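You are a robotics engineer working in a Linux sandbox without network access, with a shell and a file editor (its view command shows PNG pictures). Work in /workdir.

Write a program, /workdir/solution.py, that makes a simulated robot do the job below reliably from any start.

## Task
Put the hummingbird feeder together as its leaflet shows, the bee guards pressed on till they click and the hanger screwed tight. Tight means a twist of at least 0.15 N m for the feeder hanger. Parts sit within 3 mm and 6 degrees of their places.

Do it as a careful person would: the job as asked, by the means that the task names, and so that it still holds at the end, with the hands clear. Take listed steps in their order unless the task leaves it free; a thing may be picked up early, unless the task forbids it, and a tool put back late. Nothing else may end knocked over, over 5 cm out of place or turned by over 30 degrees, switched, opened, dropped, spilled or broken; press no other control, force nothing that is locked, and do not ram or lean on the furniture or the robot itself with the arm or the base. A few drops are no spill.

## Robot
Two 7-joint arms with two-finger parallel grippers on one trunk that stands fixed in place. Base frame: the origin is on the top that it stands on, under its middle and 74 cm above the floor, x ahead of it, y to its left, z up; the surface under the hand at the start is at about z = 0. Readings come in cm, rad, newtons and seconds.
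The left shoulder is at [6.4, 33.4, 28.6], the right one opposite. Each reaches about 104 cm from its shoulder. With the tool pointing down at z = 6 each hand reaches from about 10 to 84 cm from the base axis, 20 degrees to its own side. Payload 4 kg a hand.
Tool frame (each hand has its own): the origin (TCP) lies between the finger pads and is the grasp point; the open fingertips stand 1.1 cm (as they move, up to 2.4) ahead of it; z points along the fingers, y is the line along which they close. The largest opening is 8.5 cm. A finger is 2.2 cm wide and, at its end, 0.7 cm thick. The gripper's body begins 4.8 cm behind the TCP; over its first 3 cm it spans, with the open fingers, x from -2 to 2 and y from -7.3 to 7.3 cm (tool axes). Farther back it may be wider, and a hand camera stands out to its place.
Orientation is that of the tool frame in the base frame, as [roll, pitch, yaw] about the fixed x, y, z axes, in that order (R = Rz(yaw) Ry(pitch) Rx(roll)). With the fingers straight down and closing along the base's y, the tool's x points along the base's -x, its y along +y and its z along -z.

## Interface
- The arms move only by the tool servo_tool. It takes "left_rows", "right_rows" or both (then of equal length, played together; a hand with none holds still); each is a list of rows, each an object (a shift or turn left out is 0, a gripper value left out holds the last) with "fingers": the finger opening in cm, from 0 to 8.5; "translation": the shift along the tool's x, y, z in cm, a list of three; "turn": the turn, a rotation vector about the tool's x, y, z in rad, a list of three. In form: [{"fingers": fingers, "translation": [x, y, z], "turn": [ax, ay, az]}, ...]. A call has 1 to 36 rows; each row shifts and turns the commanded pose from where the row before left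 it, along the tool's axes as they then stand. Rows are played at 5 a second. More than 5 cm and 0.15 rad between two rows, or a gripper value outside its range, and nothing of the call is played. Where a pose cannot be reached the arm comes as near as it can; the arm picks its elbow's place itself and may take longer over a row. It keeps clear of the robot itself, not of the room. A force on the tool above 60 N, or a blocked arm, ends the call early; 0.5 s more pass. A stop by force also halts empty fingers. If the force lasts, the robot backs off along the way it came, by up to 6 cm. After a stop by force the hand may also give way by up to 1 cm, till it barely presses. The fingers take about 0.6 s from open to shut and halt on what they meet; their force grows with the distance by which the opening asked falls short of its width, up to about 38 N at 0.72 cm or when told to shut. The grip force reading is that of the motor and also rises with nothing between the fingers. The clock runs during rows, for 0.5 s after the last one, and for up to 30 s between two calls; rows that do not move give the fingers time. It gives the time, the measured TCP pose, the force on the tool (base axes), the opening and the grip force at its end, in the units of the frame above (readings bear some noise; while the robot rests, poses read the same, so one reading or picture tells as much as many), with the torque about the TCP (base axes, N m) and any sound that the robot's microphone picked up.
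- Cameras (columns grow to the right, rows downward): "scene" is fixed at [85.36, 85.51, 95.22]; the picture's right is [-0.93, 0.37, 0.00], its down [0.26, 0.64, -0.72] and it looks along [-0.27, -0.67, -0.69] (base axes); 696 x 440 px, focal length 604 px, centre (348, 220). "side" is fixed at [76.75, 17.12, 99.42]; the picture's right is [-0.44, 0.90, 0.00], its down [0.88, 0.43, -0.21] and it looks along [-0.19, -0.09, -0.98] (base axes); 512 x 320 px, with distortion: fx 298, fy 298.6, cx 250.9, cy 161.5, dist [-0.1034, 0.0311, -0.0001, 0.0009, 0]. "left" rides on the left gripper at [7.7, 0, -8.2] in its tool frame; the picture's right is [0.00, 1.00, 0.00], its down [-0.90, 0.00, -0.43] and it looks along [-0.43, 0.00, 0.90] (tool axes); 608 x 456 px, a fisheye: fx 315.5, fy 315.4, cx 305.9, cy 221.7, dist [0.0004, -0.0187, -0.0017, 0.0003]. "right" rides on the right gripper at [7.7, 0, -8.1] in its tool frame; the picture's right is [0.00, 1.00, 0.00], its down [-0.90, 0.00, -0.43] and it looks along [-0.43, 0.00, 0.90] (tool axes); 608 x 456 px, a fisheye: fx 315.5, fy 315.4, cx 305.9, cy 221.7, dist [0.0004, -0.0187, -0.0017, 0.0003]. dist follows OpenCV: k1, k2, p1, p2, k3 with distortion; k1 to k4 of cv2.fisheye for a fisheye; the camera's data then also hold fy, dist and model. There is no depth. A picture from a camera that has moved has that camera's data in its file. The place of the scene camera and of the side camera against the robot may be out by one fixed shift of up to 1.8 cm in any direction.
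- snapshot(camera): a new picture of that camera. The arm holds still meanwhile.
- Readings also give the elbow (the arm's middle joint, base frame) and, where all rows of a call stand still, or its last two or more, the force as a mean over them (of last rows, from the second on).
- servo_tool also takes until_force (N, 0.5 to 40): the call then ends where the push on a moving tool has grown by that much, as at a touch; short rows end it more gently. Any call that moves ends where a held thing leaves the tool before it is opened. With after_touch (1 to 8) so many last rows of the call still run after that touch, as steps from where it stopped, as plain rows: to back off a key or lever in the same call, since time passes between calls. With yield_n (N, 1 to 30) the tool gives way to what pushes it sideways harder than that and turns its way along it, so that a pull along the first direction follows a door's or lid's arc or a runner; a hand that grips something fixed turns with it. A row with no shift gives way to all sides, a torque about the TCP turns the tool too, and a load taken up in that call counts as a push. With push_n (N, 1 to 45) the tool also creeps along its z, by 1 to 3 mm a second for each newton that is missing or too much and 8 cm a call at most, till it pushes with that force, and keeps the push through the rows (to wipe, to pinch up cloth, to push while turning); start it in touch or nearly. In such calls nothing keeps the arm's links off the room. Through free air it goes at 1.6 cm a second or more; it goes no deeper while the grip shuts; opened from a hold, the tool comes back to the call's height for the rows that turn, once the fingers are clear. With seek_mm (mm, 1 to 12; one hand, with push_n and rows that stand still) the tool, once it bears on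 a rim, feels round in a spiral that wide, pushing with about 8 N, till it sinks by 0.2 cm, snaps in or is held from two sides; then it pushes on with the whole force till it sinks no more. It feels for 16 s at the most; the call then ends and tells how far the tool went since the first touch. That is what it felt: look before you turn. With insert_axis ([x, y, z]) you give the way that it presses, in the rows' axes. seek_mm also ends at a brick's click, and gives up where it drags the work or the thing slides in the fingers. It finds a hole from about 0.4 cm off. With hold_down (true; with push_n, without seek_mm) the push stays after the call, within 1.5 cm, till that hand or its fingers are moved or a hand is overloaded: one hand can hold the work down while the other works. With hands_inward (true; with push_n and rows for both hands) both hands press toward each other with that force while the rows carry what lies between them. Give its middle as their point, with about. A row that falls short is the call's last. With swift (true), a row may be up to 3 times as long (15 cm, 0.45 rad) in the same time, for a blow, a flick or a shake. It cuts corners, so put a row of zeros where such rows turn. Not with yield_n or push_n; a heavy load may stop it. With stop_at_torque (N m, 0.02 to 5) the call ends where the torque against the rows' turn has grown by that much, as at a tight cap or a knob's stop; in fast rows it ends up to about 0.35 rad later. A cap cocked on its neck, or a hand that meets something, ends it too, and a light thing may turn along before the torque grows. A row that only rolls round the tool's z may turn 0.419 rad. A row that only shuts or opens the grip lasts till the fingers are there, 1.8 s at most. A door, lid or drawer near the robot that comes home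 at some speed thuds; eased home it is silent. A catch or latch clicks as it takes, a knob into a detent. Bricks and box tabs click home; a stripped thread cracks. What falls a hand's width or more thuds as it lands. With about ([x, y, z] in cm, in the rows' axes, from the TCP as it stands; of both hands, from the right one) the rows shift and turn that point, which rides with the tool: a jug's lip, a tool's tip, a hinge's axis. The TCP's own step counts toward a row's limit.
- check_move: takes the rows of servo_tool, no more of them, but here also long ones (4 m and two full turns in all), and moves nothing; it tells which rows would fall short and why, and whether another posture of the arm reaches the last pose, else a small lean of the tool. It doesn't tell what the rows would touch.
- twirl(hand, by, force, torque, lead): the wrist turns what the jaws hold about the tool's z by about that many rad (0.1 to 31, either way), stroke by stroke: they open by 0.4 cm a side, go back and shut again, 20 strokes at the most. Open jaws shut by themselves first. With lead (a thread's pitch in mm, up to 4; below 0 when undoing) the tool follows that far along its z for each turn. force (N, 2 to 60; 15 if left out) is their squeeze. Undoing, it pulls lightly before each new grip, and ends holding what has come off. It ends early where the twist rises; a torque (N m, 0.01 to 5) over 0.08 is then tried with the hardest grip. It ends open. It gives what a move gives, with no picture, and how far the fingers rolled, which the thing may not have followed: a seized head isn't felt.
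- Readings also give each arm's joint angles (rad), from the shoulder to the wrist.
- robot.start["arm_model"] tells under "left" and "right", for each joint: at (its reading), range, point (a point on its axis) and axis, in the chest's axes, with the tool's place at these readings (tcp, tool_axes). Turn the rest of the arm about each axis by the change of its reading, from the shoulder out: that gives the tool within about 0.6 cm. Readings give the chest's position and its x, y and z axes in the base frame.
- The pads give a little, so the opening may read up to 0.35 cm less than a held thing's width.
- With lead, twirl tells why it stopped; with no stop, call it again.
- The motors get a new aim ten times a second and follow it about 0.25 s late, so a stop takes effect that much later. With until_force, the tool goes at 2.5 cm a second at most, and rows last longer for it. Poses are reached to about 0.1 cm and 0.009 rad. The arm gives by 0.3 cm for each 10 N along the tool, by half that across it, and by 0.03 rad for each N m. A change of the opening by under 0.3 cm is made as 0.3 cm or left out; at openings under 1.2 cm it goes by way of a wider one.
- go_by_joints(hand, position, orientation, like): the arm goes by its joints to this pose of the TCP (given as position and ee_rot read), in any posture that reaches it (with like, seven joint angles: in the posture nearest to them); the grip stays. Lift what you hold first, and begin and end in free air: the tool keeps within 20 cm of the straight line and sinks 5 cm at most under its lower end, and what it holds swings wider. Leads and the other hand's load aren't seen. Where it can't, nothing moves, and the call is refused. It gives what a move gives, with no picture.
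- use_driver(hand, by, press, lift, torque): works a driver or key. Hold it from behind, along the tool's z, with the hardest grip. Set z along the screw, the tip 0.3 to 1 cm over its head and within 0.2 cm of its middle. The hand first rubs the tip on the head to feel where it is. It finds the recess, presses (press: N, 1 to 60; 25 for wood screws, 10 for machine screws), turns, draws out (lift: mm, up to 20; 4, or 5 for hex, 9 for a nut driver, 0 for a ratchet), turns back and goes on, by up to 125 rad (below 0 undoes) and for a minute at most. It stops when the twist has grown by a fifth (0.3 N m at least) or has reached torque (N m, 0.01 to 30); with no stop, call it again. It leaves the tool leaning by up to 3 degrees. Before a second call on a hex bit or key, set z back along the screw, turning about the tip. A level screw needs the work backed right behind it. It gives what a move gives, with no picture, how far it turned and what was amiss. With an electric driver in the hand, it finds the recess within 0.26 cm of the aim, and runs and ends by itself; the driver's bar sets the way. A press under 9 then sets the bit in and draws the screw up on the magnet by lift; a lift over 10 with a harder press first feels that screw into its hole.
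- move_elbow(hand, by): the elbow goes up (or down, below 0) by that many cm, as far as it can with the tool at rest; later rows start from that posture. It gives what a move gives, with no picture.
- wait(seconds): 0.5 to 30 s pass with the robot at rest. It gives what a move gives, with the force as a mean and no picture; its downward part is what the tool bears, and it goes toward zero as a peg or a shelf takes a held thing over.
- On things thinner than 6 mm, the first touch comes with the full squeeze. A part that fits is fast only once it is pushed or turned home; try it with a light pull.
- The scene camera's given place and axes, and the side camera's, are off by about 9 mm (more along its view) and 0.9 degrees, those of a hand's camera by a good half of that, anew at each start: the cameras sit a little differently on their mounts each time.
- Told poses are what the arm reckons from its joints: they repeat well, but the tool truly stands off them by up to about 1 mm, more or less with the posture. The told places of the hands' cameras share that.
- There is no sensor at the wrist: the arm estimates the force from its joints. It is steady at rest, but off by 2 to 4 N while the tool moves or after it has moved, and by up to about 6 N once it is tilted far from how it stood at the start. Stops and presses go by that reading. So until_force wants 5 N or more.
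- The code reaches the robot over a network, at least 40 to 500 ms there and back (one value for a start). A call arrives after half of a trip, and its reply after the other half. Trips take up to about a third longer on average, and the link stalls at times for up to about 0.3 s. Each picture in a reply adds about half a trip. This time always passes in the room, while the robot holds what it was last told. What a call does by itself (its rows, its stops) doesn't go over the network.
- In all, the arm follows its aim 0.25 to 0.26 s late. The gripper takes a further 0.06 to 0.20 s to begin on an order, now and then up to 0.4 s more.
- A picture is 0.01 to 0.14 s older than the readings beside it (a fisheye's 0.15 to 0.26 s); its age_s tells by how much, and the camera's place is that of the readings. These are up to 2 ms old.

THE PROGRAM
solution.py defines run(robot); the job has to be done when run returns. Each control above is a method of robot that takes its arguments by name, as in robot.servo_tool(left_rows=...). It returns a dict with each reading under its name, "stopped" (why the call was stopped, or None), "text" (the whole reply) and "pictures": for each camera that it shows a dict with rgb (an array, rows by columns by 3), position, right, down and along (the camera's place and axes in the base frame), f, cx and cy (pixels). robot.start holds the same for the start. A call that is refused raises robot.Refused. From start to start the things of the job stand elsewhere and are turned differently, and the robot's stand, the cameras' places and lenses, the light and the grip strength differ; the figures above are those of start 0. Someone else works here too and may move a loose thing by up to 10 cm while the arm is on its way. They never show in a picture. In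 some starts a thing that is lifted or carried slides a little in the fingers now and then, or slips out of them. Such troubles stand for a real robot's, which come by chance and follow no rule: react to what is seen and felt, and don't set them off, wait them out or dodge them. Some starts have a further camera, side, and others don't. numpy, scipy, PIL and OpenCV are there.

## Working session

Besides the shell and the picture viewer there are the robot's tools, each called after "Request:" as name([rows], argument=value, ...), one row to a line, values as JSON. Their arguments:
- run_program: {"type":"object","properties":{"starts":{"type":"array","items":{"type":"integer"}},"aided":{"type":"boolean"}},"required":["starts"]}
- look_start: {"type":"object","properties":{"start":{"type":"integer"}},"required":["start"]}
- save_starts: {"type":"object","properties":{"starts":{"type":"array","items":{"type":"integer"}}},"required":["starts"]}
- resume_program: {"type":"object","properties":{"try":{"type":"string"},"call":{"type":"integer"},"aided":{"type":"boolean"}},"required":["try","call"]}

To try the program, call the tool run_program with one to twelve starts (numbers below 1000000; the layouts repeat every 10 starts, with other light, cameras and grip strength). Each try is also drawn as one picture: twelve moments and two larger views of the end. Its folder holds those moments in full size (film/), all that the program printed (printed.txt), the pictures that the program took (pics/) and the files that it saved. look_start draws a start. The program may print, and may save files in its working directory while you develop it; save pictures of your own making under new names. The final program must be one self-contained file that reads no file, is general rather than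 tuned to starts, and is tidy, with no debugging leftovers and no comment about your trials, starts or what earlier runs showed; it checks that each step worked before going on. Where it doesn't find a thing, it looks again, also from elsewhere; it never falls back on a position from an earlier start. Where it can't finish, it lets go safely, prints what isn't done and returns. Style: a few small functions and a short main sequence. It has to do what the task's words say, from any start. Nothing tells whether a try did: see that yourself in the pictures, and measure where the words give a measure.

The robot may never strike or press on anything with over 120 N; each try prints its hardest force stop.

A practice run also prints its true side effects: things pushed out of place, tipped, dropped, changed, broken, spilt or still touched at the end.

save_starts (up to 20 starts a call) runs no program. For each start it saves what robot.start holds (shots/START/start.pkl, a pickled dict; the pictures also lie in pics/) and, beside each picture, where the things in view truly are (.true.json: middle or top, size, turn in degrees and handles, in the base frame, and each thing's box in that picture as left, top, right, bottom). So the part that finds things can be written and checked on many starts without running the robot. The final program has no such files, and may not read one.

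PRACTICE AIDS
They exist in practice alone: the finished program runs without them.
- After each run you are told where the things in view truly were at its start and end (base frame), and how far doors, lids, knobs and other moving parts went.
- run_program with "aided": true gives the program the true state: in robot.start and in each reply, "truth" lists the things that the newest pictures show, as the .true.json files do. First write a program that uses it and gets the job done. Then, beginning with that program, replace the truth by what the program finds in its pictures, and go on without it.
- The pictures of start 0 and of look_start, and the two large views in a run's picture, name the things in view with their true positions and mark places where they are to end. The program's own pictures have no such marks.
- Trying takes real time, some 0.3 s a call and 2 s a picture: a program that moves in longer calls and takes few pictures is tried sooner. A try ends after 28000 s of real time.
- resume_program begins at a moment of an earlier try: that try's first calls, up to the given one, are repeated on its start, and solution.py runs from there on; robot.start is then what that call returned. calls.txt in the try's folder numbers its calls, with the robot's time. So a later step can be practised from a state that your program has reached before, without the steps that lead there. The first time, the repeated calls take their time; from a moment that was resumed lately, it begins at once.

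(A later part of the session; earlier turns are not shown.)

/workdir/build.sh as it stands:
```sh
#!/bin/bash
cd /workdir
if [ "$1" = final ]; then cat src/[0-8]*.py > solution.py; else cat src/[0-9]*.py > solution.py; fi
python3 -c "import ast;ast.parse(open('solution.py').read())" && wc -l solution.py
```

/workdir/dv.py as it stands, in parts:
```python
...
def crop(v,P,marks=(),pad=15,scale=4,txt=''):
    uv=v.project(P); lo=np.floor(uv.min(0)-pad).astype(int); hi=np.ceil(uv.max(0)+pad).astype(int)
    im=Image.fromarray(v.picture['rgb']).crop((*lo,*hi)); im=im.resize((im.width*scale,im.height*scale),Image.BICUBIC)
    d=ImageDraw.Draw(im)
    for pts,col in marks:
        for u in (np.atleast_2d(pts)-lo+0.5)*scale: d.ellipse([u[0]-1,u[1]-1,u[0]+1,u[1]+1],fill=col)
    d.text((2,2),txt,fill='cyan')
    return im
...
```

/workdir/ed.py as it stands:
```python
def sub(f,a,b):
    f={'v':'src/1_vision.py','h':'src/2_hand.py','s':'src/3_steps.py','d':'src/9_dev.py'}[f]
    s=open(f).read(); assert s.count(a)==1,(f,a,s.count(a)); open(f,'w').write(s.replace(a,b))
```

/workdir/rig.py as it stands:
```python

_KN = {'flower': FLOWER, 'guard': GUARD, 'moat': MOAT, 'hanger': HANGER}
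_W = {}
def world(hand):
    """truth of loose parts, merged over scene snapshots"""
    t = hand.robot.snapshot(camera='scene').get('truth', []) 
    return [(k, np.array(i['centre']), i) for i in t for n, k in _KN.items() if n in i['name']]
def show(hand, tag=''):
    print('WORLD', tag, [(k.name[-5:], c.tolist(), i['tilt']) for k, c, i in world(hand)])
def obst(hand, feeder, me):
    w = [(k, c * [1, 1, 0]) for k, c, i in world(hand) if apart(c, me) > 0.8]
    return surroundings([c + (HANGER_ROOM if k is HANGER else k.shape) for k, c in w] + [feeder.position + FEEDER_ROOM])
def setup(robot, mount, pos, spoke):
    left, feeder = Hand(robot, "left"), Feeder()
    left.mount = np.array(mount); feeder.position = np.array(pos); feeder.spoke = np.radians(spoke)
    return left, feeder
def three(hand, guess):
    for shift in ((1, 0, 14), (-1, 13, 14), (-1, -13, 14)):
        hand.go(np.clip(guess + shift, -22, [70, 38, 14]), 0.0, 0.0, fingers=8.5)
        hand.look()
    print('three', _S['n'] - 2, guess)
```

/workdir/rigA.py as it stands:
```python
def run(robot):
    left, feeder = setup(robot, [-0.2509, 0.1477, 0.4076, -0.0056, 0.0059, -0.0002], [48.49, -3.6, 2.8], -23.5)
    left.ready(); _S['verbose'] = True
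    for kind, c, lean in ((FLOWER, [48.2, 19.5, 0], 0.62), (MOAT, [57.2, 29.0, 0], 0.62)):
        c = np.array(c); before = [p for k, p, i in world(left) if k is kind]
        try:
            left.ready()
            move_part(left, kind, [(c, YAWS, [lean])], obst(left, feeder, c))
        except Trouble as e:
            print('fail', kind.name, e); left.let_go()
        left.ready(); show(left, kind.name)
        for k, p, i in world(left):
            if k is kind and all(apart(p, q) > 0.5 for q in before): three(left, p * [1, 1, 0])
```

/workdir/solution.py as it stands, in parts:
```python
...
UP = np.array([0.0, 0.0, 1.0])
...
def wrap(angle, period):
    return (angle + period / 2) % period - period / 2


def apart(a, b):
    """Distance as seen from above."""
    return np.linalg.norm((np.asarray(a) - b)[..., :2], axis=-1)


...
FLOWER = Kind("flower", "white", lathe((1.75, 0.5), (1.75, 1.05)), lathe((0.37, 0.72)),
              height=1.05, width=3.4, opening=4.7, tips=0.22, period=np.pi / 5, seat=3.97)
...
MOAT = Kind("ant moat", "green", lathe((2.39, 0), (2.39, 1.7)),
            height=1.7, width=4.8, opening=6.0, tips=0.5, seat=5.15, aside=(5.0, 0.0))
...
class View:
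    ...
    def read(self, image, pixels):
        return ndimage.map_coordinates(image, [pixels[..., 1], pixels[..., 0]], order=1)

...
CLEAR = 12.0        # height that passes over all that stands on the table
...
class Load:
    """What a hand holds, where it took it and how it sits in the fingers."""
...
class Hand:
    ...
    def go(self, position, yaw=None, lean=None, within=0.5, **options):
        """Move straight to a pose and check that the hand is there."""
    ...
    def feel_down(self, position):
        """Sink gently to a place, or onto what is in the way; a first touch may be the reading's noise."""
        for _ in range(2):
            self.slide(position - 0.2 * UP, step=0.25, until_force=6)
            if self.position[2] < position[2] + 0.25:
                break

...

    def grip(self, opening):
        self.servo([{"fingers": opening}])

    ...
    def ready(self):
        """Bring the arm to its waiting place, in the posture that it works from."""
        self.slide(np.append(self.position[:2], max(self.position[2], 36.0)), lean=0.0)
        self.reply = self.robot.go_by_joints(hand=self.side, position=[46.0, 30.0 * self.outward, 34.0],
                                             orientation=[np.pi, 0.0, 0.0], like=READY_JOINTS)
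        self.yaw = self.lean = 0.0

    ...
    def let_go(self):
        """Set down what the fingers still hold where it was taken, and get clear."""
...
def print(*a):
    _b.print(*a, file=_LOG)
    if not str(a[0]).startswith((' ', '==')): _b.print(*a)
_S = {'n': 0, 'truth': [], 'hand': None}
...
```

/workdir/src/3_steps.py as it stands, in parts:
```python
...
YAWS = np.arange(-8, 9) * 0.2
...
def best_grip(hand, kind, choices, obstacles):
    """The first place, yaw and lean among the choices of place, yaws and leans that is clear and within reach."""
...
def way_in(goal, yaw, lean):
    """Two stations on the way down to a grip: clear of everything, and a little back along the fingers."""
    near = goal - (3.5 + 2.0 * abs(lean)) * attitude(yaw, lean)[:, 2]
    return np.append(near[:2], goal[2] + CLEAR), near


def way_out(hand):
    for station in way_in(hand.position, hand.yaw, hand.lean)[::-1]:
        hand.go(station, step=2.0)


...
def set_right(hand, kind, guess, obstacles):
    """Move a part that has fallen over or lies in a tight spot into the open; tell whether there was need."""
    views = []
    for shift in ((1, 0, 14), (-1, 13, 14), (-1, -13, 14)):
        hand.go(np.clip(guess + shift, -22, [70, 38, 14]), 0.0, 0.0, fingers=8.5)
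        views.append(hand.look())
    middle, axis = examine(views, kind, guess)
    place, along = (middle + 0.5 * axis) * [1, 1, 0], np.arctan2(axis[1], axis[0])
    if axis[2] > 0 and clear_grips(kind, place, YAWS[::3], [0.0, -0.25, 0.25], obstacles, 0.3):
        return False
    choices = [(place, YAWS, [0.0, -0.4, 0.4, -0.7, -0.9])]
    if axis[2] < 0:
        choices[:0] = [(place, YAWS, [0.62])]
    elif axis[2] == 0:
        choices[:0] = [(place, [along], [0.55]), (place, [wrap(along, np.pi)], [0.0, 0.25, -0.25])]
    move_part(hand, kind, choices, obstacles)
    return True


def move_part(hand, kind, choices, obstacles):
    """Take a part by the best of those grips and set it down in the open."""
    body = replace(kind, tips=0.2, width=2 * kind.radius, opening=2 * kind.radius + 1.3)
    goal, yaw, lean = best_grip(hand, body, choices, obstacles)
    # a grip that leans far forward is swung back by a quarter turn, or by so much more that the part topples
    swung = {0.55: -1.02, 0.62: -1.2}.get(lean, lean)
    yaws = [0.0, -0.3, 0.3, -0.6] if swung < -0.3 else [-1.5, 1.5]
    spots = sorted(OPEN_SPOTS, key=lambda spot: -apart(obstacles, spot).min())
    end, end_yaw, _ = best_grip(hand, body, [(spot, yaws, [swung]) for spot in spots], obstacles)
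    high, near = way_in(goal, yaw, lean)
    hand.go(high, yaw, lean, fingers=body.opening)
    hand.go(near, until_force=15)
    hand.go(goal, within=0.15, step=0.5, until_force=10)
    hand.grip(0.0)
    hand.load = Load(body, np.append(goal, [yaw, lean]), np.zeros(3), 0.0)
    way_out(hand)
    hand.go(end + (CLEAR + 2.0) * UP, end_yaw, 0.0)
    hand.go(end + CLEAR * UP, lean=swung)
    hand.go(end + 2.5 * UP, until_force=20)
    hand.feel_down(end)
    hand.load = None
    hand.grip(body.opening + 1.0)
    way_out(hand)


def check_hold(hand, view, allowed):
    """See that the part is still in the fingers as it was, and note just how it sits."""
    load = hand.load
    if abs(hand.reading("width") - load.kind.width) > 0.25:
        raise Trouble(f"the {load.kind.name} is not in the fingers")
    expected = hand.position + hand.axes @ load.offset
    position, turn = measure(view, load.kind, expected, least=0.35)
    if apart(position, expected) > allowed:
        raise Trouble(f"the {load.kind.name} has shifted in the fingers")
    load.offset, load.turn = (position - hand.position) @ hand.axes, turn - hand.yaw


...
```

```bash
cd /workdir && grep -v '^WORLD' runs/026_start40/log.txt | cut -c1-170 | head -70
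```

```text
    > 291.5 l [46.01 29.93 36.02] F [ 0.5 -1.4  1.7] T [0.52 0.25 0.24] w 8.51 E [15. 34. 70.]  
  . best_grip [L flower choices arr] -> [[48.92 19.5   2.74] 0.00 0.62] 
  . best_grip [L flower choices arr] -> [[69.05 21.65  2.07] -0.60 -1.20] 
    > 295.4 l [51.68 19.41 14.73] F [ 1.9 -3.1  0.1] T [ 0.54  0.26 -0.35] w 4.81 E [41. 28. 51.]  
    > 299.2 l [51.68 19.48  6.57] F [ 2.6 -2.3  0.3] T [ 0.5   0.38 -0.21] w 4.81 E [43. 27. 47.]  
    > 301.9 l [48.94 19.49  2.72] F [ 0.8 -4.1  0.1] T [ 0.73  0.01 -0.21] w 4.81 E [43. 27. 47.]  
    > 303.6 l [48.92 19.49  2.7 ] F [ 0.7 -4.   0.1] T [ 0.79 -0.03 -0.3 ] w 3.6 E [43. 27. 47.]  
    > 304.8 l [51.65 19.44  6.6 ] F [-0.5 -3.5  0.2] T [ 0.67  0.   -0.41] w 3.6 E [43. 27. 47.]  
    > 306.4 l [51.7  19.54 14.69] F [ 2.  -1.9 -0.6] T [ 0.57  0.28 -0.36] w 3.6 E [41. 28. 51.]  
    > 308.9 l [69.05 21.74 16.07] F [ 1.1 -0.7 -0.7] T [0.43 0.2  0.02] w 3.6 E [39. 30. 54.]  
    > 312.3 l [69.02 21.65 14.03] F [-0.1  3.9  2. ] T [ 0.47  0.37 -0.22] w 3.6 E [34. 59. 46.]  
    > 316.5 l [69.36 21.38  6.98] F [ 0.2  4.5 -2.7] T [ 0.24 -0.07 -0.21] w 3.6 E [37. 59. 39.] stopped in row 3 (left hand): the arm was blocked (forearm on something o
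fail flower the left hand was stopped: stopped in row 3 (left hand): the arm was blocked (forearm on something outside); the commanded pose is now the measured one
    > 319.3 l [69.24 21.28 14.8 ] F [-0.2  1.6  0. ] T [ 0.42 -0.05  0.09] w 3.56 E [34. 59. 46.]  
    > 324.3 l [48.92 19.39 14.87] F [ 0.5 -2.7  0.7] T [ 0.6   0.13 -0.25] w 3.56 E [39. 23. 53.]  
    > 329.3 l [48.87 19.54  3.82] F [-0.1 -2.6  0. ] T [ 0.6  -0.15 -0.23] w 3.56 E [42. 22. 48.]  
    > 331.2 l [48.98 19.5   2.69] F [ 1.2 -2.4  3.4] T [ 0.54  0.14 -0.28] w 3.56 E [42. 22. 47.]  
    > 332.2 l [48.99 19.46  2.49] F [ 0.8 -2.7  0.6] T [ 0.69  0.01 -0.33] w 4.84 E [42. 22. 47.]  
    > 334.2 l [48.91 19.6  24.1 ] F [ 0.6 -3.2 -0.1] T [ 0.66  0.06 -0.32] w 4.84 E [37. 24. 56.]  
  . after let_go v1 [('guard', [58.1, 21.2, 0.7], 90)]
    > 337.1 l [48.9  19.64 35.99] F [ 0.5 -0.2  0.5] T [0.27 0.17 0.1 ] w 4.84 E [19. 28. 68.]  
    > 340.7 l [45.97 30.   35.92] F [ 0.7 -0.6 -0.5] T [0.35 0.05 0.04] w 4.84 E [15. 34. 70.]  
  . best_grip [L ant moat choices arr] -> [[57.7  29.35  2.59] 0.60 0.62] 
  . best_grip [L ant moat choices arr] -> [[69.06 28.71  2.01] 0.30 -1.20] 
    > 344.3 l [59.95 30.94 14.68] F [ 0.7 -1.9  0.5] T [ 0.42  0.16 -0.19] w 6.12 E [44. 39. 46.]  
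    > 348.2 l [59.97 30.9   6.36] F [ 1.3 -0.1  1. ] T [0.36 0.25 0.03] w 6.12 E [45. 39. 42.]  
    > 350.9 l [57.75 29.35  2.57] F [ 1.7 -1.7 -0.1] T [ 0.45  0.31 -0.18] w 6.12 E [45. 38. 43.]  
    > 352.4 l [57.75 29.36  2.57] F [ 1.7 -1.7  0.1] T [ 0.45  0.31 -0.17] w 4.81 E [45. 38. 43.]  
    > 353.6 l [59.97 30.94  6.39] F [ 1.1 -2.4  0.1] T [ 0.53  0.07 -0.34] w 4.81 E [45. 39. 42.]  
    > 355.3 l [59.95 30.88 14.6 ] F [ 0.1 -0.7 -0.1] T [ 0.48  0.17 -0.16] w 4.81 E [44. 39. 46.]  
    > 357.3 l [69.12 28.65 16.05] F [-0.4 -1.5  0. ] T [0.44 0.04 0.1 ] w 4.81 E [39. 31. 55.]  
    > 360.2 l [69.12 28.79 14.07] F [0.6 0.2 1.9] T [0.3  0.42 0.39] w 4.81 E [27. -0. 44.]  
    > 364.6 l [69.07 28.75  4.53] F [-0.4 -0.6  1.3] T [0.47 0.23 0.44] w 4.81 E [29. -2. 34.]  
    > 367.1 l [69.01 28.75  2.75] F [-1.1  1.8  2.5] T [0.25 0.25 0.05] w 4.81 E [29. -2. 32.] stopped in row 10 (left hand): the force on the tool changed by as much as 
    > 368.4 l [69.   28.75  2.75] F [-0.8  1.1  2.9] T [0.21 0.25 0.16] w 4.81 E [29. -2. 32.] stopped in row 3 (left hand): the force on the tool changed by as much as w
    > 369.4 l [69.   28.76  2.74] F [-0.6  1.4  2. ] T [0.23 0.26 0.17] w 7.07 E [29. -2. 32.]  thud
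    > 370.7 l [63.8  27.03  4.85] F [-0.3  0.8  0.6] T [0.39 0.15 0.3 ] w 7.07 E [24. -5. 34.]  thud
    > 372.3 l [63.71 27.24 14.74] F [0.2 0.4 2. ] T [0.27 0.19 0.2 ] w 7.07 E [22. -2. 45.]  
    > 375.5 l [63.72 27.2  36.06] F [ 2.  -1.9 -1.1] T [0.36 0.32 0.16] w 7.07 E [33. 29. 61.]  
    > 381.4 l [15.36 33.66 25.02] F [ 1.7 -1.3  0.6] T [0.42 0.31 0.13] w 8.51 E [-14.  31.  65.]  
    > 382.2 l [15.4  33.66 25.03] F [ 1.7 -1.2  0.6] T [0.44 0.33 0.14] w 8.51 E [-14.  31.  65.]  
    > 383.1 l [15.4  33.66 25.03] F [ 1.7 -1.2  0.5] T [0.43 0.32 0.14] w 8.51 E [-14.  31.  65.]  
```

```bash
cd /workdir && for d in runs/01[4-9]_* runs/02[01]_*; do f=$d/log.txt; [ -f $f ] || f=$d/printed.txt; o=$(grep -nE "left the tool|leaves|slip|thud|^put_(all|cover):" $f | cut -c1-190 | head -4); [ -n "$o" ] && echo "--- $d" && echo "$o"; done 2>/dev/null | head -90
```

```text
--- runs/015_start14
125:put_all: the bee guard has shifted in the fingers
141:put_all: the bee guard is not where it was
157:put_all: the bee guard is not where it was
189:put_all: the bee guard is not where it was
--- runs/016_start10
84:put_all: the flower is not where it was
238:put_all: the ant moat is not where it was
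253:put_all: the ant moat is not where it was
268:put_all: the ant moat is not where it was
--- runs/016_start11
74:put_all: the flower has shifted in the fingers
106:put_all: the flower is not where it was
257:put_all: the ant moat is not where it was
--- runs/016_start12
42:put_all: the flower is not where it was
89:put_all: the flower has shifted in the fingers
--- runs/016_start16
71:put_all: the flower is not where it was
--- runs/018_start15
124:put_all: the post's tip is not seen
143:put_all: the post's tip is not seen
180:put_all: the post's tip is not seen
235:put_all: the post's tip is not seen
--- runs/018_start17
122:put_all: the post's tip is not seen
--- runs/018_start19
55:put_all: the flower is not where it was
135:put_all: the post's tip is not seen
154:put_all: the post's tip is not seen
173:put_all: the post's tip is not seen
--- runs/018_start21
57:put_all: the flower is not where it was
138:put_all: the post's tip is not seen
157:put_all: the post's tip is not seen
--- runs/018_start22
75:put_all: the flower is not where it was
136:put_all: the post's tip is not seen
155:put_all: the post's tip is not seen
174:put_all: the post's tip is not seen
--- runs/018_start23
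56:put_all: the flower is not where it was
74:put_all: the flower has shifted in the fingers
128:put_all: the flower is not where it was
--- runs/020_start19
140:put_all: the feeder is not where it was
158:put_all: the feeder is not where it was
281:put_all: the feeder is not where it was
296:put_all: the feeder is not where it was
--- runs/020_start22
74:put_all: the flower is not where it was
--- runs/020_start24
270:    > 806.5 l [45.73 -4.41 12.64] F [ 0.  -1.  -0.6] T [ 0.11  0.01 -0.02] w 5.96  thud, thud
271:    > 807.6 l [45.74 -4.45 14.13] F [ 0.4 -1.8 -1.3] T [ 0.12 -0.03  0.06] w 6.0  thud
275:put_all: the ant moat does not sit in its place
283:put_all: no ant moat is in sight
--- runs/020_start25
93:    > 358.7 l [54.47  9.65 14.61] F [-2.  -0.3  0. ] T [-0.02 -0.22 -0.14] w 0.23 stopped in row 5 (left hand): the held thing left the tool; the commanded pose is now the measured one th
94:put_all: the left hand was stopped: stopped in row 5 (left hand): the held thing left the tool; the commanded pose is now the measured one
158:put_all: the bee guard is not where it was
226:put_all: the left hand was stopped: stopped in row 9 (right hand): the arm was blocked (hand on the other arm); the commanded pose is now the measured one
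--- runs/020_start28
243:put_all: the feeder is not where it was
258:put_all: the feeder is not where it was
273:put_all: the feeder is not where it was
288:put_all: the feeder is not where it was
--- runs/020_start29
247:put_all: the feeder is not where it was
258:put_all: the ant moat is not where it was
269:put_all: the ant moat is not where it was
284:put_all: the feeder is not where it was
--- runs/021_start24
97:put_all: the flower is not where it was
265:    > 792.2 l [55.39 27.41 14.68] F [ 1.  -2.4 -2.6] T [0.23 0.14 0.05] w 1.76 stopped in row 7 (left hand): the held thing left the tool; the commanded pose is now the measured one 
266:put_all: the left hand was stopped: stopped in row 7 (left hand): the held thing left the tool; the commanded pose is now the measured one
--- runs/021_start31
57:put_all: the flower is not where it was
--- runs/021_start32
97:put_all: the flower is not where it was
--- runs/021_start34
13:    > 80.1 r [ 47.33 -29.87  10.18] F [-1.9  0.9 -1.3] T [-0.09 -0.25 -0.16] w 0.0 stopped in row 4 (right hand): the held thing left the tool; the commanded pose is now the measured one 
14:put_cover: the right hand was stopped: stopped in row 4 (right hand): the held thing left the tool; the commanded pose is now the measured one
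170:put_all: the bee guard is not where it was
--- runs/021_start35
95:put_all: the flower is not where it was
284:put_all: the hanger has shifted in the fingers
--- runs/021_start36
13:    > 76.8 r [ 50.2  -31.04  15.69] F [-1.1  0.  -1.7] T [ 0.01 -0.13  0.  ] w 0.0 stopped in row 6 (right hand): the held thing left the tool; the commanded pose is now the measured one 
14:put_cover: the right hand was stopped: stopped in row 6 (right hand): the held thing left the tool; the commanded pose is now the measured one
22:put_cover: the cover is not where it was
```

```bash
cd /workdir && cat > e7.py <<'E'
exec(open('ed.py').read())
s=open('src/3_steps.py').read()
a=s.index('    choices = [(place, YAWS, [0.0, -0.4'); b=s.index('def check_hold')
new='''    choices = [(place, YAWS, [0.0, -0.4, 0.4, -0.7, -0.9])]
    if axis[2] < 0:
        choices[:0] = [(place, YAWS, [STOOP])]
    elif axis[2] == 0:
        choices[:0] = [(place, [along], [STOOP]), (place, [wrap(along, np.pi)], [0.0, 0.25, -0.25])]
    move_part(hand, kind, choices, 1.95 if axis[2] else np.pi / 2, obstacles)
    return True


def open_spots(xs, ys, obstacles):
    return sorted((np.array([x, y, 0.0]) for x in xs for y in ys), key=lambda spot: -apart(obstacles, spot).min())


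def move_part(hand, kind, choices, swing, obstacles):
    """Take a part by the best of those grips and set it down in the open, swung over if the grip stoops."""
    body = replace(kind, tips=0.2, width=2 * kind.radius, opening=2 * kind.radius + 1.3)
    goal, yaw, lean = best_grip(hand, body, choices, obstacles)
    if lean == STOOP:
        ends = [(spot, [1.5, 1.2], [lean - swing]) for spot in open_spots((62, 66), (30, 33, 36), obstacles)]
    else:
        ends = [(spot, [1.5, -1.5], [lean]) for spot in open_spots(range(50, 67, 4), range(8, 25, 4), obstacles)]
    end, end_yaw, end_lean = best_grip(hand, body, ends, obstacles)
    high, near = way_in(goal, yaw, lean)
    hand.go(high + 6.0 * UP * (lean < 0), yaw, lean, fingers=body.opening)
    hand.lift_elbow()
    hand.go(near, until_force=15)
    hand.go(goal, within=0.15, step=0.5, until_force=10)
    hand.grip(0.0)
    hand.load = Load(body, np.append(goal, [yaw, lean]), np.zeros(3), 0.0)
    way_out(hand)
    hand.go(end + (CLEAR + 2.0) * UP, end_yaw, min(lean, 0.0))
    hand.go(end + CLEAR * UP, lean=end_lean)
    hand.lift_elbow()
    hand.go(end + 2.5 * UP, until_force=20)
    hand.feel_down(end)
    hand.load = None
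    hand.grip(body.opening + 1.0)
    way_out(hand)


'''
open('src/3_steps.py','w').write(s[:a]+new+s[b:])
import re
s=open('src/3_steps.py').read()
s=re.sub(r'OPEN_SPOTS = .*\n','STOOP = 0.6     # the most that the hand can lean toward its camera close to the table\n',s)
open('src/3_steps.py','w').write(s)
sub('h','''    def grip(self, opening):''','''    def lift_elbow(self):
        self.reply = self.robot.move_elbow(hand=self.side, by=20.0)

    def grip(self, opening):''')
E
python3 e7.py; ./build.sh; sed -i 's/move_part(left, kind, \[(c, YAWS, \[lean\])\], obst/move_part(left, kind, [(c, YAWS, [STOOP])], 1.95, obst/; s/for q in before): three/for q in before) and p[2] > 0: three/' rigA.py; cat rig.py rigA.py >> solution.py
```

```text
990 solution.py
```

Request:
resume_program(try="024_start40", call=196, aided=true)

```text
start 40: the program ran to its end; ended at 354 s after 48 calls; force stops 0; side effects: none; picture: runs/027_start40/film.png
truly, at the start (base frame, cm): nectar basin middle [48.4, -3.8, 3.4], turned 78.0 degrees; feeder cover middle [52.0, -30.0, 1.5], turned 67.0 degrees; feeder flower middle [61.4, 9.2, 0.5], turned 98.0 degrees; feeder flower middle [54.7, 10.4, 0.5], turned 92.0 degrees; feeder flower middle [47.1, 9.4, 0.5], turned 144.0 degrees; feeder flower middle [48.3, 19.5, 0.5], turned 160.0 degrees; ant moat middle [57.2, 28.9, 0.9], turned 92.0 degrees; bee guard middle [37.3, 3.4, 0.8], turned 86.0 degrees; bee guard middle [39.9, 22.0, 0.8], turned 94.0 degrees; bee guard middle [35.8, 13.3, 0.8], turned 87.0 degrees; bee guard middle [39.1, 14.6, 0.8], turned 77.0 degrees; feeder hanger middle [40.1, 28.3, 5.3], turned 86.0 degrees; feeder leaflet middle [21.2, 2.6, 13.3], turned 96.0 degrees
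truly, at the end (base frame, cm): nectar basin middle [48.5, -3.7, 3.4], turned 78.0 degrees; feeder cover middle [48.5, -3.7, 4.3], turned 67.0 degrees; feeder flower middle [61.4, 9.2, 0.5], turned 98.0 degrees; feeder flower middle [54.7, 10.4, 0.5], turned 92.0 degrees; feeder flower middle [47.1, 9.4, 0.5], turned 144.0 degrees; feeder flower middle [48.2, 19.5, 0.5], turned 161.0 degrees; ant moat middle [66.4, 41.2, 0.9], turned 137.0 degrees; bee guard middle [37.3, 3.4, 0.8], turned 86.0 degrees; bee guard middle [58.1, 21.2, 0.7], turned 67.0 degrees; bee guard middle [35.8, 13.3, 0.8], turned 87.0 degrees; bee guard middle [39.1, 14.6, 0.8], turned 77.0 degrees; feeder hanger middle [40.1, 28.3, 5.3], turned 86.0 degrees; pulp cup middle [32.0, -56.2, 3.5], turned 90.0 degrees; juice cup middle [34.5, -66.8, 3.5], turned 90.0 degrees; juicer auger middle [15.5, -55.8, 3.5], turned 90.0 degrees
fail flower there is no room for the flower
WORLD flower [('lower', [61.4, 9.2, 0.5], 0), ('lower', [54.7, 10.4, 0.5], 0), ('lower', [47.1, 9.4, 0.5], 0), ('lower', [48.2, 19.5, 0.5], 0), (' moat', [57.3, 29.0, 0.9], 0), ('guard', [37.3, 3.4, 0.8], 0), ('guard', [58.1, 21.2, 0.7], 90), ('guard', [35.8, 13.3, 0.8], 0), ('guard', [39.1, 14.6, 0.8], 0), ('anger', [40.1, 28.3, 5.3], 0)]
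WORLD ant moat [('lower', [61.4, 9.2, 0.5], 0), ('lower', [54.7, 10.4, 0.5], 0), ('lower', [47.1, 9.4, 0.5], 0), ('lower', [48.2, 19.5, 0.5], 0), (' moat', [66.4, 41.2, 0.9], 0), ('guard', [37.3, 3.4, 0.8], 0), ('guard', [58.1, 21.2, 0.7], 90), ('guard', [35.8, 13.3, 0.8], 0), ('guard', [39.1, 14.6, 0.8], 0), ('anger', [40.1, 28.3, 5.3], 0)]
three 2 [66.4 41.2  0. ]
```

```bash
cd /workdir && grep -v '^WORLD' runs/027_start40/log.txt | sed -E 's/ T \[[^]]*\]//' | cut -c1-150 | head -70
```

```text
    > 291.5 l [46.01 29.93 36.02] F [ 0.5 -1.4  1.7] w 8.51 E [15. 34. 70.]  
  . best_grip [L flower choices arr] -> [[48.9  19.5   2.75] 0.00 0.60] 
  ! best_grip [L flower choices arr] there is no room for the flower
fail flower there is no room for the flower
    > 295.5 l [45.96 30.05 34.  ] F [ 0.8 -1.3  0.7] w 8.51 E [15. 33. 70.]  
    > 296.7 l [45.93 30.03 23.92] F [ 1.7 -1.3  0.3] w 8.51 E [18. 34. 69.]  
  . after let_go v1 [('guard', [58.1, 21.2, 0.7], 90)]
    > 299.3 l [45.99 29.99 36.06] F [ 1.6 -1.  -0.2] w 8.51 E [15. 34. 70.]  
    > 301.7 l [45.92 29.99 36.02] F [ 0.3 -2.5 -0.9] w 8.51 E [15. 34. 70.]  
  . best_grip [L ant moat choices arr] -> [[57.69 29.34  2.6 ] 0.60 0.60] 
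  . best_grip [L ant moat choices arr] -> [[65.93 34.98  1.74] 1.50 -1.35] 
    > 305.3 l [59.8  30.84 14.53] F [-0.1 -1.2  0.7] w 6.12 E [44. 39. 46.]  
    > 310.1 l [59.91 30.79  6.49] F [ 1.  -1.6 -0.4] w 6.12 E [45. 39. 43.]  
    > 312.7 l [57.68 29.38  2.65] F [ 0.4 -0.9 -0.2] w 6.12 E [45. 38. 44.]  
    > 314.5 l [57.68 29.37  2.63] F [ 0.4 -1.1  0.2] w 4.81 E [45. 38. 44.]  
    > 315.7 l [59.84 30.96  6.42] F [-0.4 -2.   0.4] w 4.81 E [45. 39. 43.]  
    > 317.3 l [59.95 30.82 14.72] F [ 0.  -1.2 -0.4] w 4.81 E [44. 39. 46.]  
    > 320.2 l [65.89 35.02 15.73] F [ 0.8 -0.4  0.6] w 4.81 E [37. 31. 57.]  
    > 322.8 l [65.88 34.96 13.84] F [ 1.6 -5.8  2. ] w 4.81 E [36.  4. 36.]  
    > 329.3 l [65.92 35.01  4.23] F [ 0.2 -4.3  1.9] w 4.81 E [42. 12. 33.]  
    > 331.3 l [65.98 35.02  3.31] F [ 0.6 -3.8  4.5] w 4.81 E [42. 12. 32.] stopped in row 7 (left hand): the force on the tool changed by as much as 
    > 332.4 l [65.9  34.95  3.33] F [ 0.8 -4.3  3.2] w 4.81 E [42. 12. 32.] stopped in row 3 (left hand): the force on the tool changed by as much as 
    > 333.7 l [65.92 34.91  3.34] F [-0.2 -5.2  4.2] w 7.07 E [42. 12. 32.]  
    > 335.1 l [65.45 28.92  4.58] F [ 1.8 -4.7  1.9] w 7.07 E [41. 10. 30.]  
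    > 336.9 l [65.48 28.88 15.43] F [ 0.6 -4.5  2.4] w 7.07 E [39. 10. 40.]  
    > 339.6 l [65.42 28.96 36.03] F [ 1.8  0.1 -1.1] w 7.07 E [35. 34. 59.]  
    > 347.5 l [67.34 38.06 13.93] F [ 1.4 -0.7 -1.7] w 8.51 E [38. 38. 56.]  
    > 349.7 l [65.39 37.98 13.97] F [ 1.1 -1.4 -1.2] w 8.51 E [36. 38. 57.]  
    > 352.3 l [65.32 28.23 14.05] F [-0.1 -0.9 -0.6] w 8.51 E [37. 33. 57.]  
three 2 [66.4 41.2  0. ]
```

```bash
cd /workdir && python3 - <<'E'
exec(open('ed.py').read())
sub('s','open_spots((62, 66), (30, 33, 36), obstacles)','open_spots((62, 66, 69), (30, 34, 38), obstacles)')
E
./build.sh; cat > rigA.py <<'E'
def run(robot):
    left, feeder = setup(robot, [-0.2509, 0.1477, 0.4076, -0.0056, 0.0059, -0.0002], [48.49, -3.6, 2.8], -23.5)
    left.ready(); _S['verbose'] = True
    for kind, c, swing in ((FLOWER, [48.2, 19.5, 0], 1.95), (FLOWER, None, 0), (MOAT, [57.2, 29.0, 0], 2.08)):
        c = np.array(c) if c else last; before = [p for k, p, i in world(left) if k is kind]
        try:
            left.ready()
            move_part(left, kind, [(c, YAWS, [STOOP if swing else 0.0])], swing, obst(left, feeder, c))
        except Trouble as e:
            print('fail', kind.name, e); left.let_go()
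        left.ready(); show(left, kind.name)
        for k, p, i in world(left):
            if k is kind and all(apart(p, q) > 0.5 for q in before) and p[2] > 0: last = p * [1, 1, 0]; three(left, last)
E
cat rig.py rigA.py >> solution.py
```

```text
990 solution.py
```

Request:
resume_program(try="024_start40", call=196, aided=true)

```text
start 40: the program crashed; ended at 337 s after 26 calls; force stops 0; side effects: hb flower3 on the floor; picture: runs/028_start40/film.png
truly, at the start (base frame, cm): nectar basin middle [48.4, -3.8, 3.4], turned 78.0 degrees; feeder cover middle [52.0, -30.0, 1.5], turned 67.0 degrees; feeder flower middle [61.4, 9.2, 0.5], turned 98.0 degrees; feeder flower middle [54.7, 10.4, 0.5], turned 92.0 degrees; feeder flower middle [47.1, 9.4, 0.5], turned 144.0 degrees; feeder flower middle [48.3, 19.5, 0.5], turned 160.0 degrees; ant moat middle [57.2, 28.9, 0.9], turned 92.0 degrees; bee guard middle [37.3, 3.4, 0.8], turned 86.0 degrees; bee guard middle [39.9, 22.0, 0.8], turned 94.0 degrees; bee guard middle [35.8, 13.3, 0.8], turned 87.0 degrees; bee guard middle [39.1, 14.6, 0.8], turned 77.0 degrees; feeder hanger middle [40.1, 28.3, 5.3], turned 86.0 degrees; feeder leaflet middle [21.2, 2.6, 13.3], turned 96.0 degrees
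truly, at the end (base frame, cm): nectar basin middle [48.5, -3.7, 3.4], turned 78.0 degrees; feeder cover middle [48.5, -3.7, 4.3], turned 67.0 degrees; feeder flower middle [61.4, 9.2, 0.5], turned 98.0 degrees; feeder flower middle [54.7, 10.4, 0.5], turned 92.0 degrees; feeder flower middle [47.1, 9.4, 0.5], turned 144.0 degrees; feeder flower middle [59.3, 79.6, -73.5], turned 35.0 degrees; ant moat middle [57.3, 29.0, 0.9], turned 92.0 degrees; bee guard middle [37.3, 3.4, 0.8], turned 86.0 degrees; bee guard middle [58.1, 21.2, 0.7], turned 67.0 degrees; bee guard middle [35.8, 13.3, 0.8], turned 87.0 degrees; bee guard middle [39.1, 14.6, 0.8], turned 77.0 degrees; feeder hanger middle [40.1, 28.3, 5.3], turned 86.0 degrees; pulp cup middle [32.0, -56.2, 3.5], turned 90.0 degrees; juice cup middle [34.5, -66.8, 3.5], turned 90.0 degrees; juicer auger middle [15.5, -55.8, 3.5], turned 90.0 degrees; feeder leaflet middle [21.2, 2.6, 13.3], turned 96.0 degrees
WORLD flower [('lower', [61.4, 9.2, 0.5], 0), ('lower', [54.7, 10.4, 0.5], 0), ('lower', [47.1, 9.4, 0.5], 0), ('lower', [59.3, 79.6, -73.5], 0), (' moat', [57.3, 29.0, 0.9], 0), ('guard', [37.3, 3.4, 0.8], 0), ('guard', [58.1, 21.2, 0.7], 90), ('guard', [35.8, 13.3, 0.8], 0), ('guard', [39.1, 14.6, 0.8], 0), ('anger', [40.1, 28.3, 5.3], 0)]
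Traceback (most recent call last):
  File "solution.py", line 1016, in run
    c = np.array(c) if c else last; before = [p for k, p, i in world(left) if k is kind]
                              ^^^^
UnboundLocalError: cannot access local variable 'last' where it is not associated with a value
```

```bash
cd /workdir && grep -v '^WORLD' runs/028_start40/log.txt | sed -E 's/ T \[[^]]*\]//' | cut -c1-130 | grep -E "best_grip|stopped|thud|three|fail|w 3\.[0-9]+ E"
```

```text
  . best_grip [L flower choices arr] -> [[48.9  19.5   2.75] 0.00 0.60] 
  . best_grip [L flower choices arr] -> [[68.91 36.79  1.79] 1.50 -1.35] 
    > 304.8 l [48.95 19.49  2.78] F [ 1.2 -2.6  1.3] w 3.6 E [43. 27. 48.]  
    > 306.0 l [51.58 19.49  6.71] F [ 3.  -2.6  0.3] w 3.6 E [43. 27. 48.]  
    > 307.6 l [51.62 19.48 14.84] F [-0.1 -2.9 -0.4] w 3.6 E [41. 28. 52.]  
    > 311.6 l [68.87 36.78 15.65] F [1.5 0.3 1.2] w 3.6 E [39. 31. 55.]  
    > 314.4 l [68.93 36.86 13.76] F [ 2.  -5.5  2. ] w 3.6 E [38.  6. 34.]  
    > 320.9 l [68.85 36.76  4.26] F [ 0.  -5.4  2.4] w 3.6 E [43. 13. 31.]  
    > 322.9 l [68.96 36.77  3.28] F [ 1.9 -5.4  5.1] w 3.6 E [43. 13. 30.] stopped in row 7 (left hand): the force on the tool cha
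    > 324.2 l [68.98 36.76  3.27] F [ 0.4 -5.3  6. ] w 3.6 E [43. 13. 30.] stopped in row 3 (left hand): the force on the tool cha
    > 326.8 l [68.44 30.69  4.55] F [ 1.1 -5.4  2.6] w 5.89 E [42. 11. 28.]  thud, thud, thud, thud
```

```bash
cd /workdir && ls runs/028_start40/film; tail -9 runs/028_start40/calls.txt; grep -v '^WORLD' runs/028_start40/log.txt | tail -5 | cut -c1-200; python3 - <<'E'
from PIL import Image
import glob
fs=sorted(glob.glob('runs/028_start40/film/*.png'))[6:12]
ims=[Image.open(f) for f in fs]; w,h=ims[0].size; print(w,h)
ims=[i.crop((int(w*.15),int(h*.35),int(w*.85),h)) for i in ims]; w,h=ims[0].size
M=Image.new('RGB',(w*3,h*2))
for k,i in enumerate(ims): M.paste(i,((k%3)*w,(k//3)*h))
M.save('v/a.png')
E
```

```text
00_285s.png
01_291s.png
02_291s.png
03_293s.png
04_312s.png
05_312s.png
06_329s.png
07_329s.png
08_337s.png
09_337s.png
10_337s.png
11_337s.png
214 322.9 s servo_tool
215 324.2 s servo_tool
216 325.2 s servo_tool
217 326.8 s servo_tool
218 328.6 s servo_tool
219 331.4 s servo_tool
220 336.4 s go_by_joints
221 336.6 s snapshot
222 336.8 s snapshot
    > 324.2 l [68.98 36.76  3.27] F [ 0.4 -5.3  6. ] T [0.04 0.18 0.39] w 3.6 E [43. 13. 30.] stopped in row 3 (left hand): the force on the tool changed by as much as was asked; the commanded pose no
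    > 325.2 l [68.95 36.72  3.32] F [ 1.8 -4.7  5.3] T [-0.12 -0.06  0.4 ] w 5.89 E [43. 13. 30.]  
    > 326.8 l [68.44 30.69  4.55] F [ 1.1 -5.4  2.6] T [ 0.16 -0.03  0.52] w 5.89 E [42. 11. 28.]  thud, thud, thud, thud
    > 328.6 l [68.49 30.7  15.29] F [ 0.2 -3.9  1.6] T [0.38 0.04 0.3 ] w 5.89 E [41. 11. 37.]  
    > 331.4 l [68.49 30.7  36.12] F [ 0.7 -1.3 -1. ] T [0.31 0.13 0.12] w 5.89 E [41. 33. 53.]  
640 400
```

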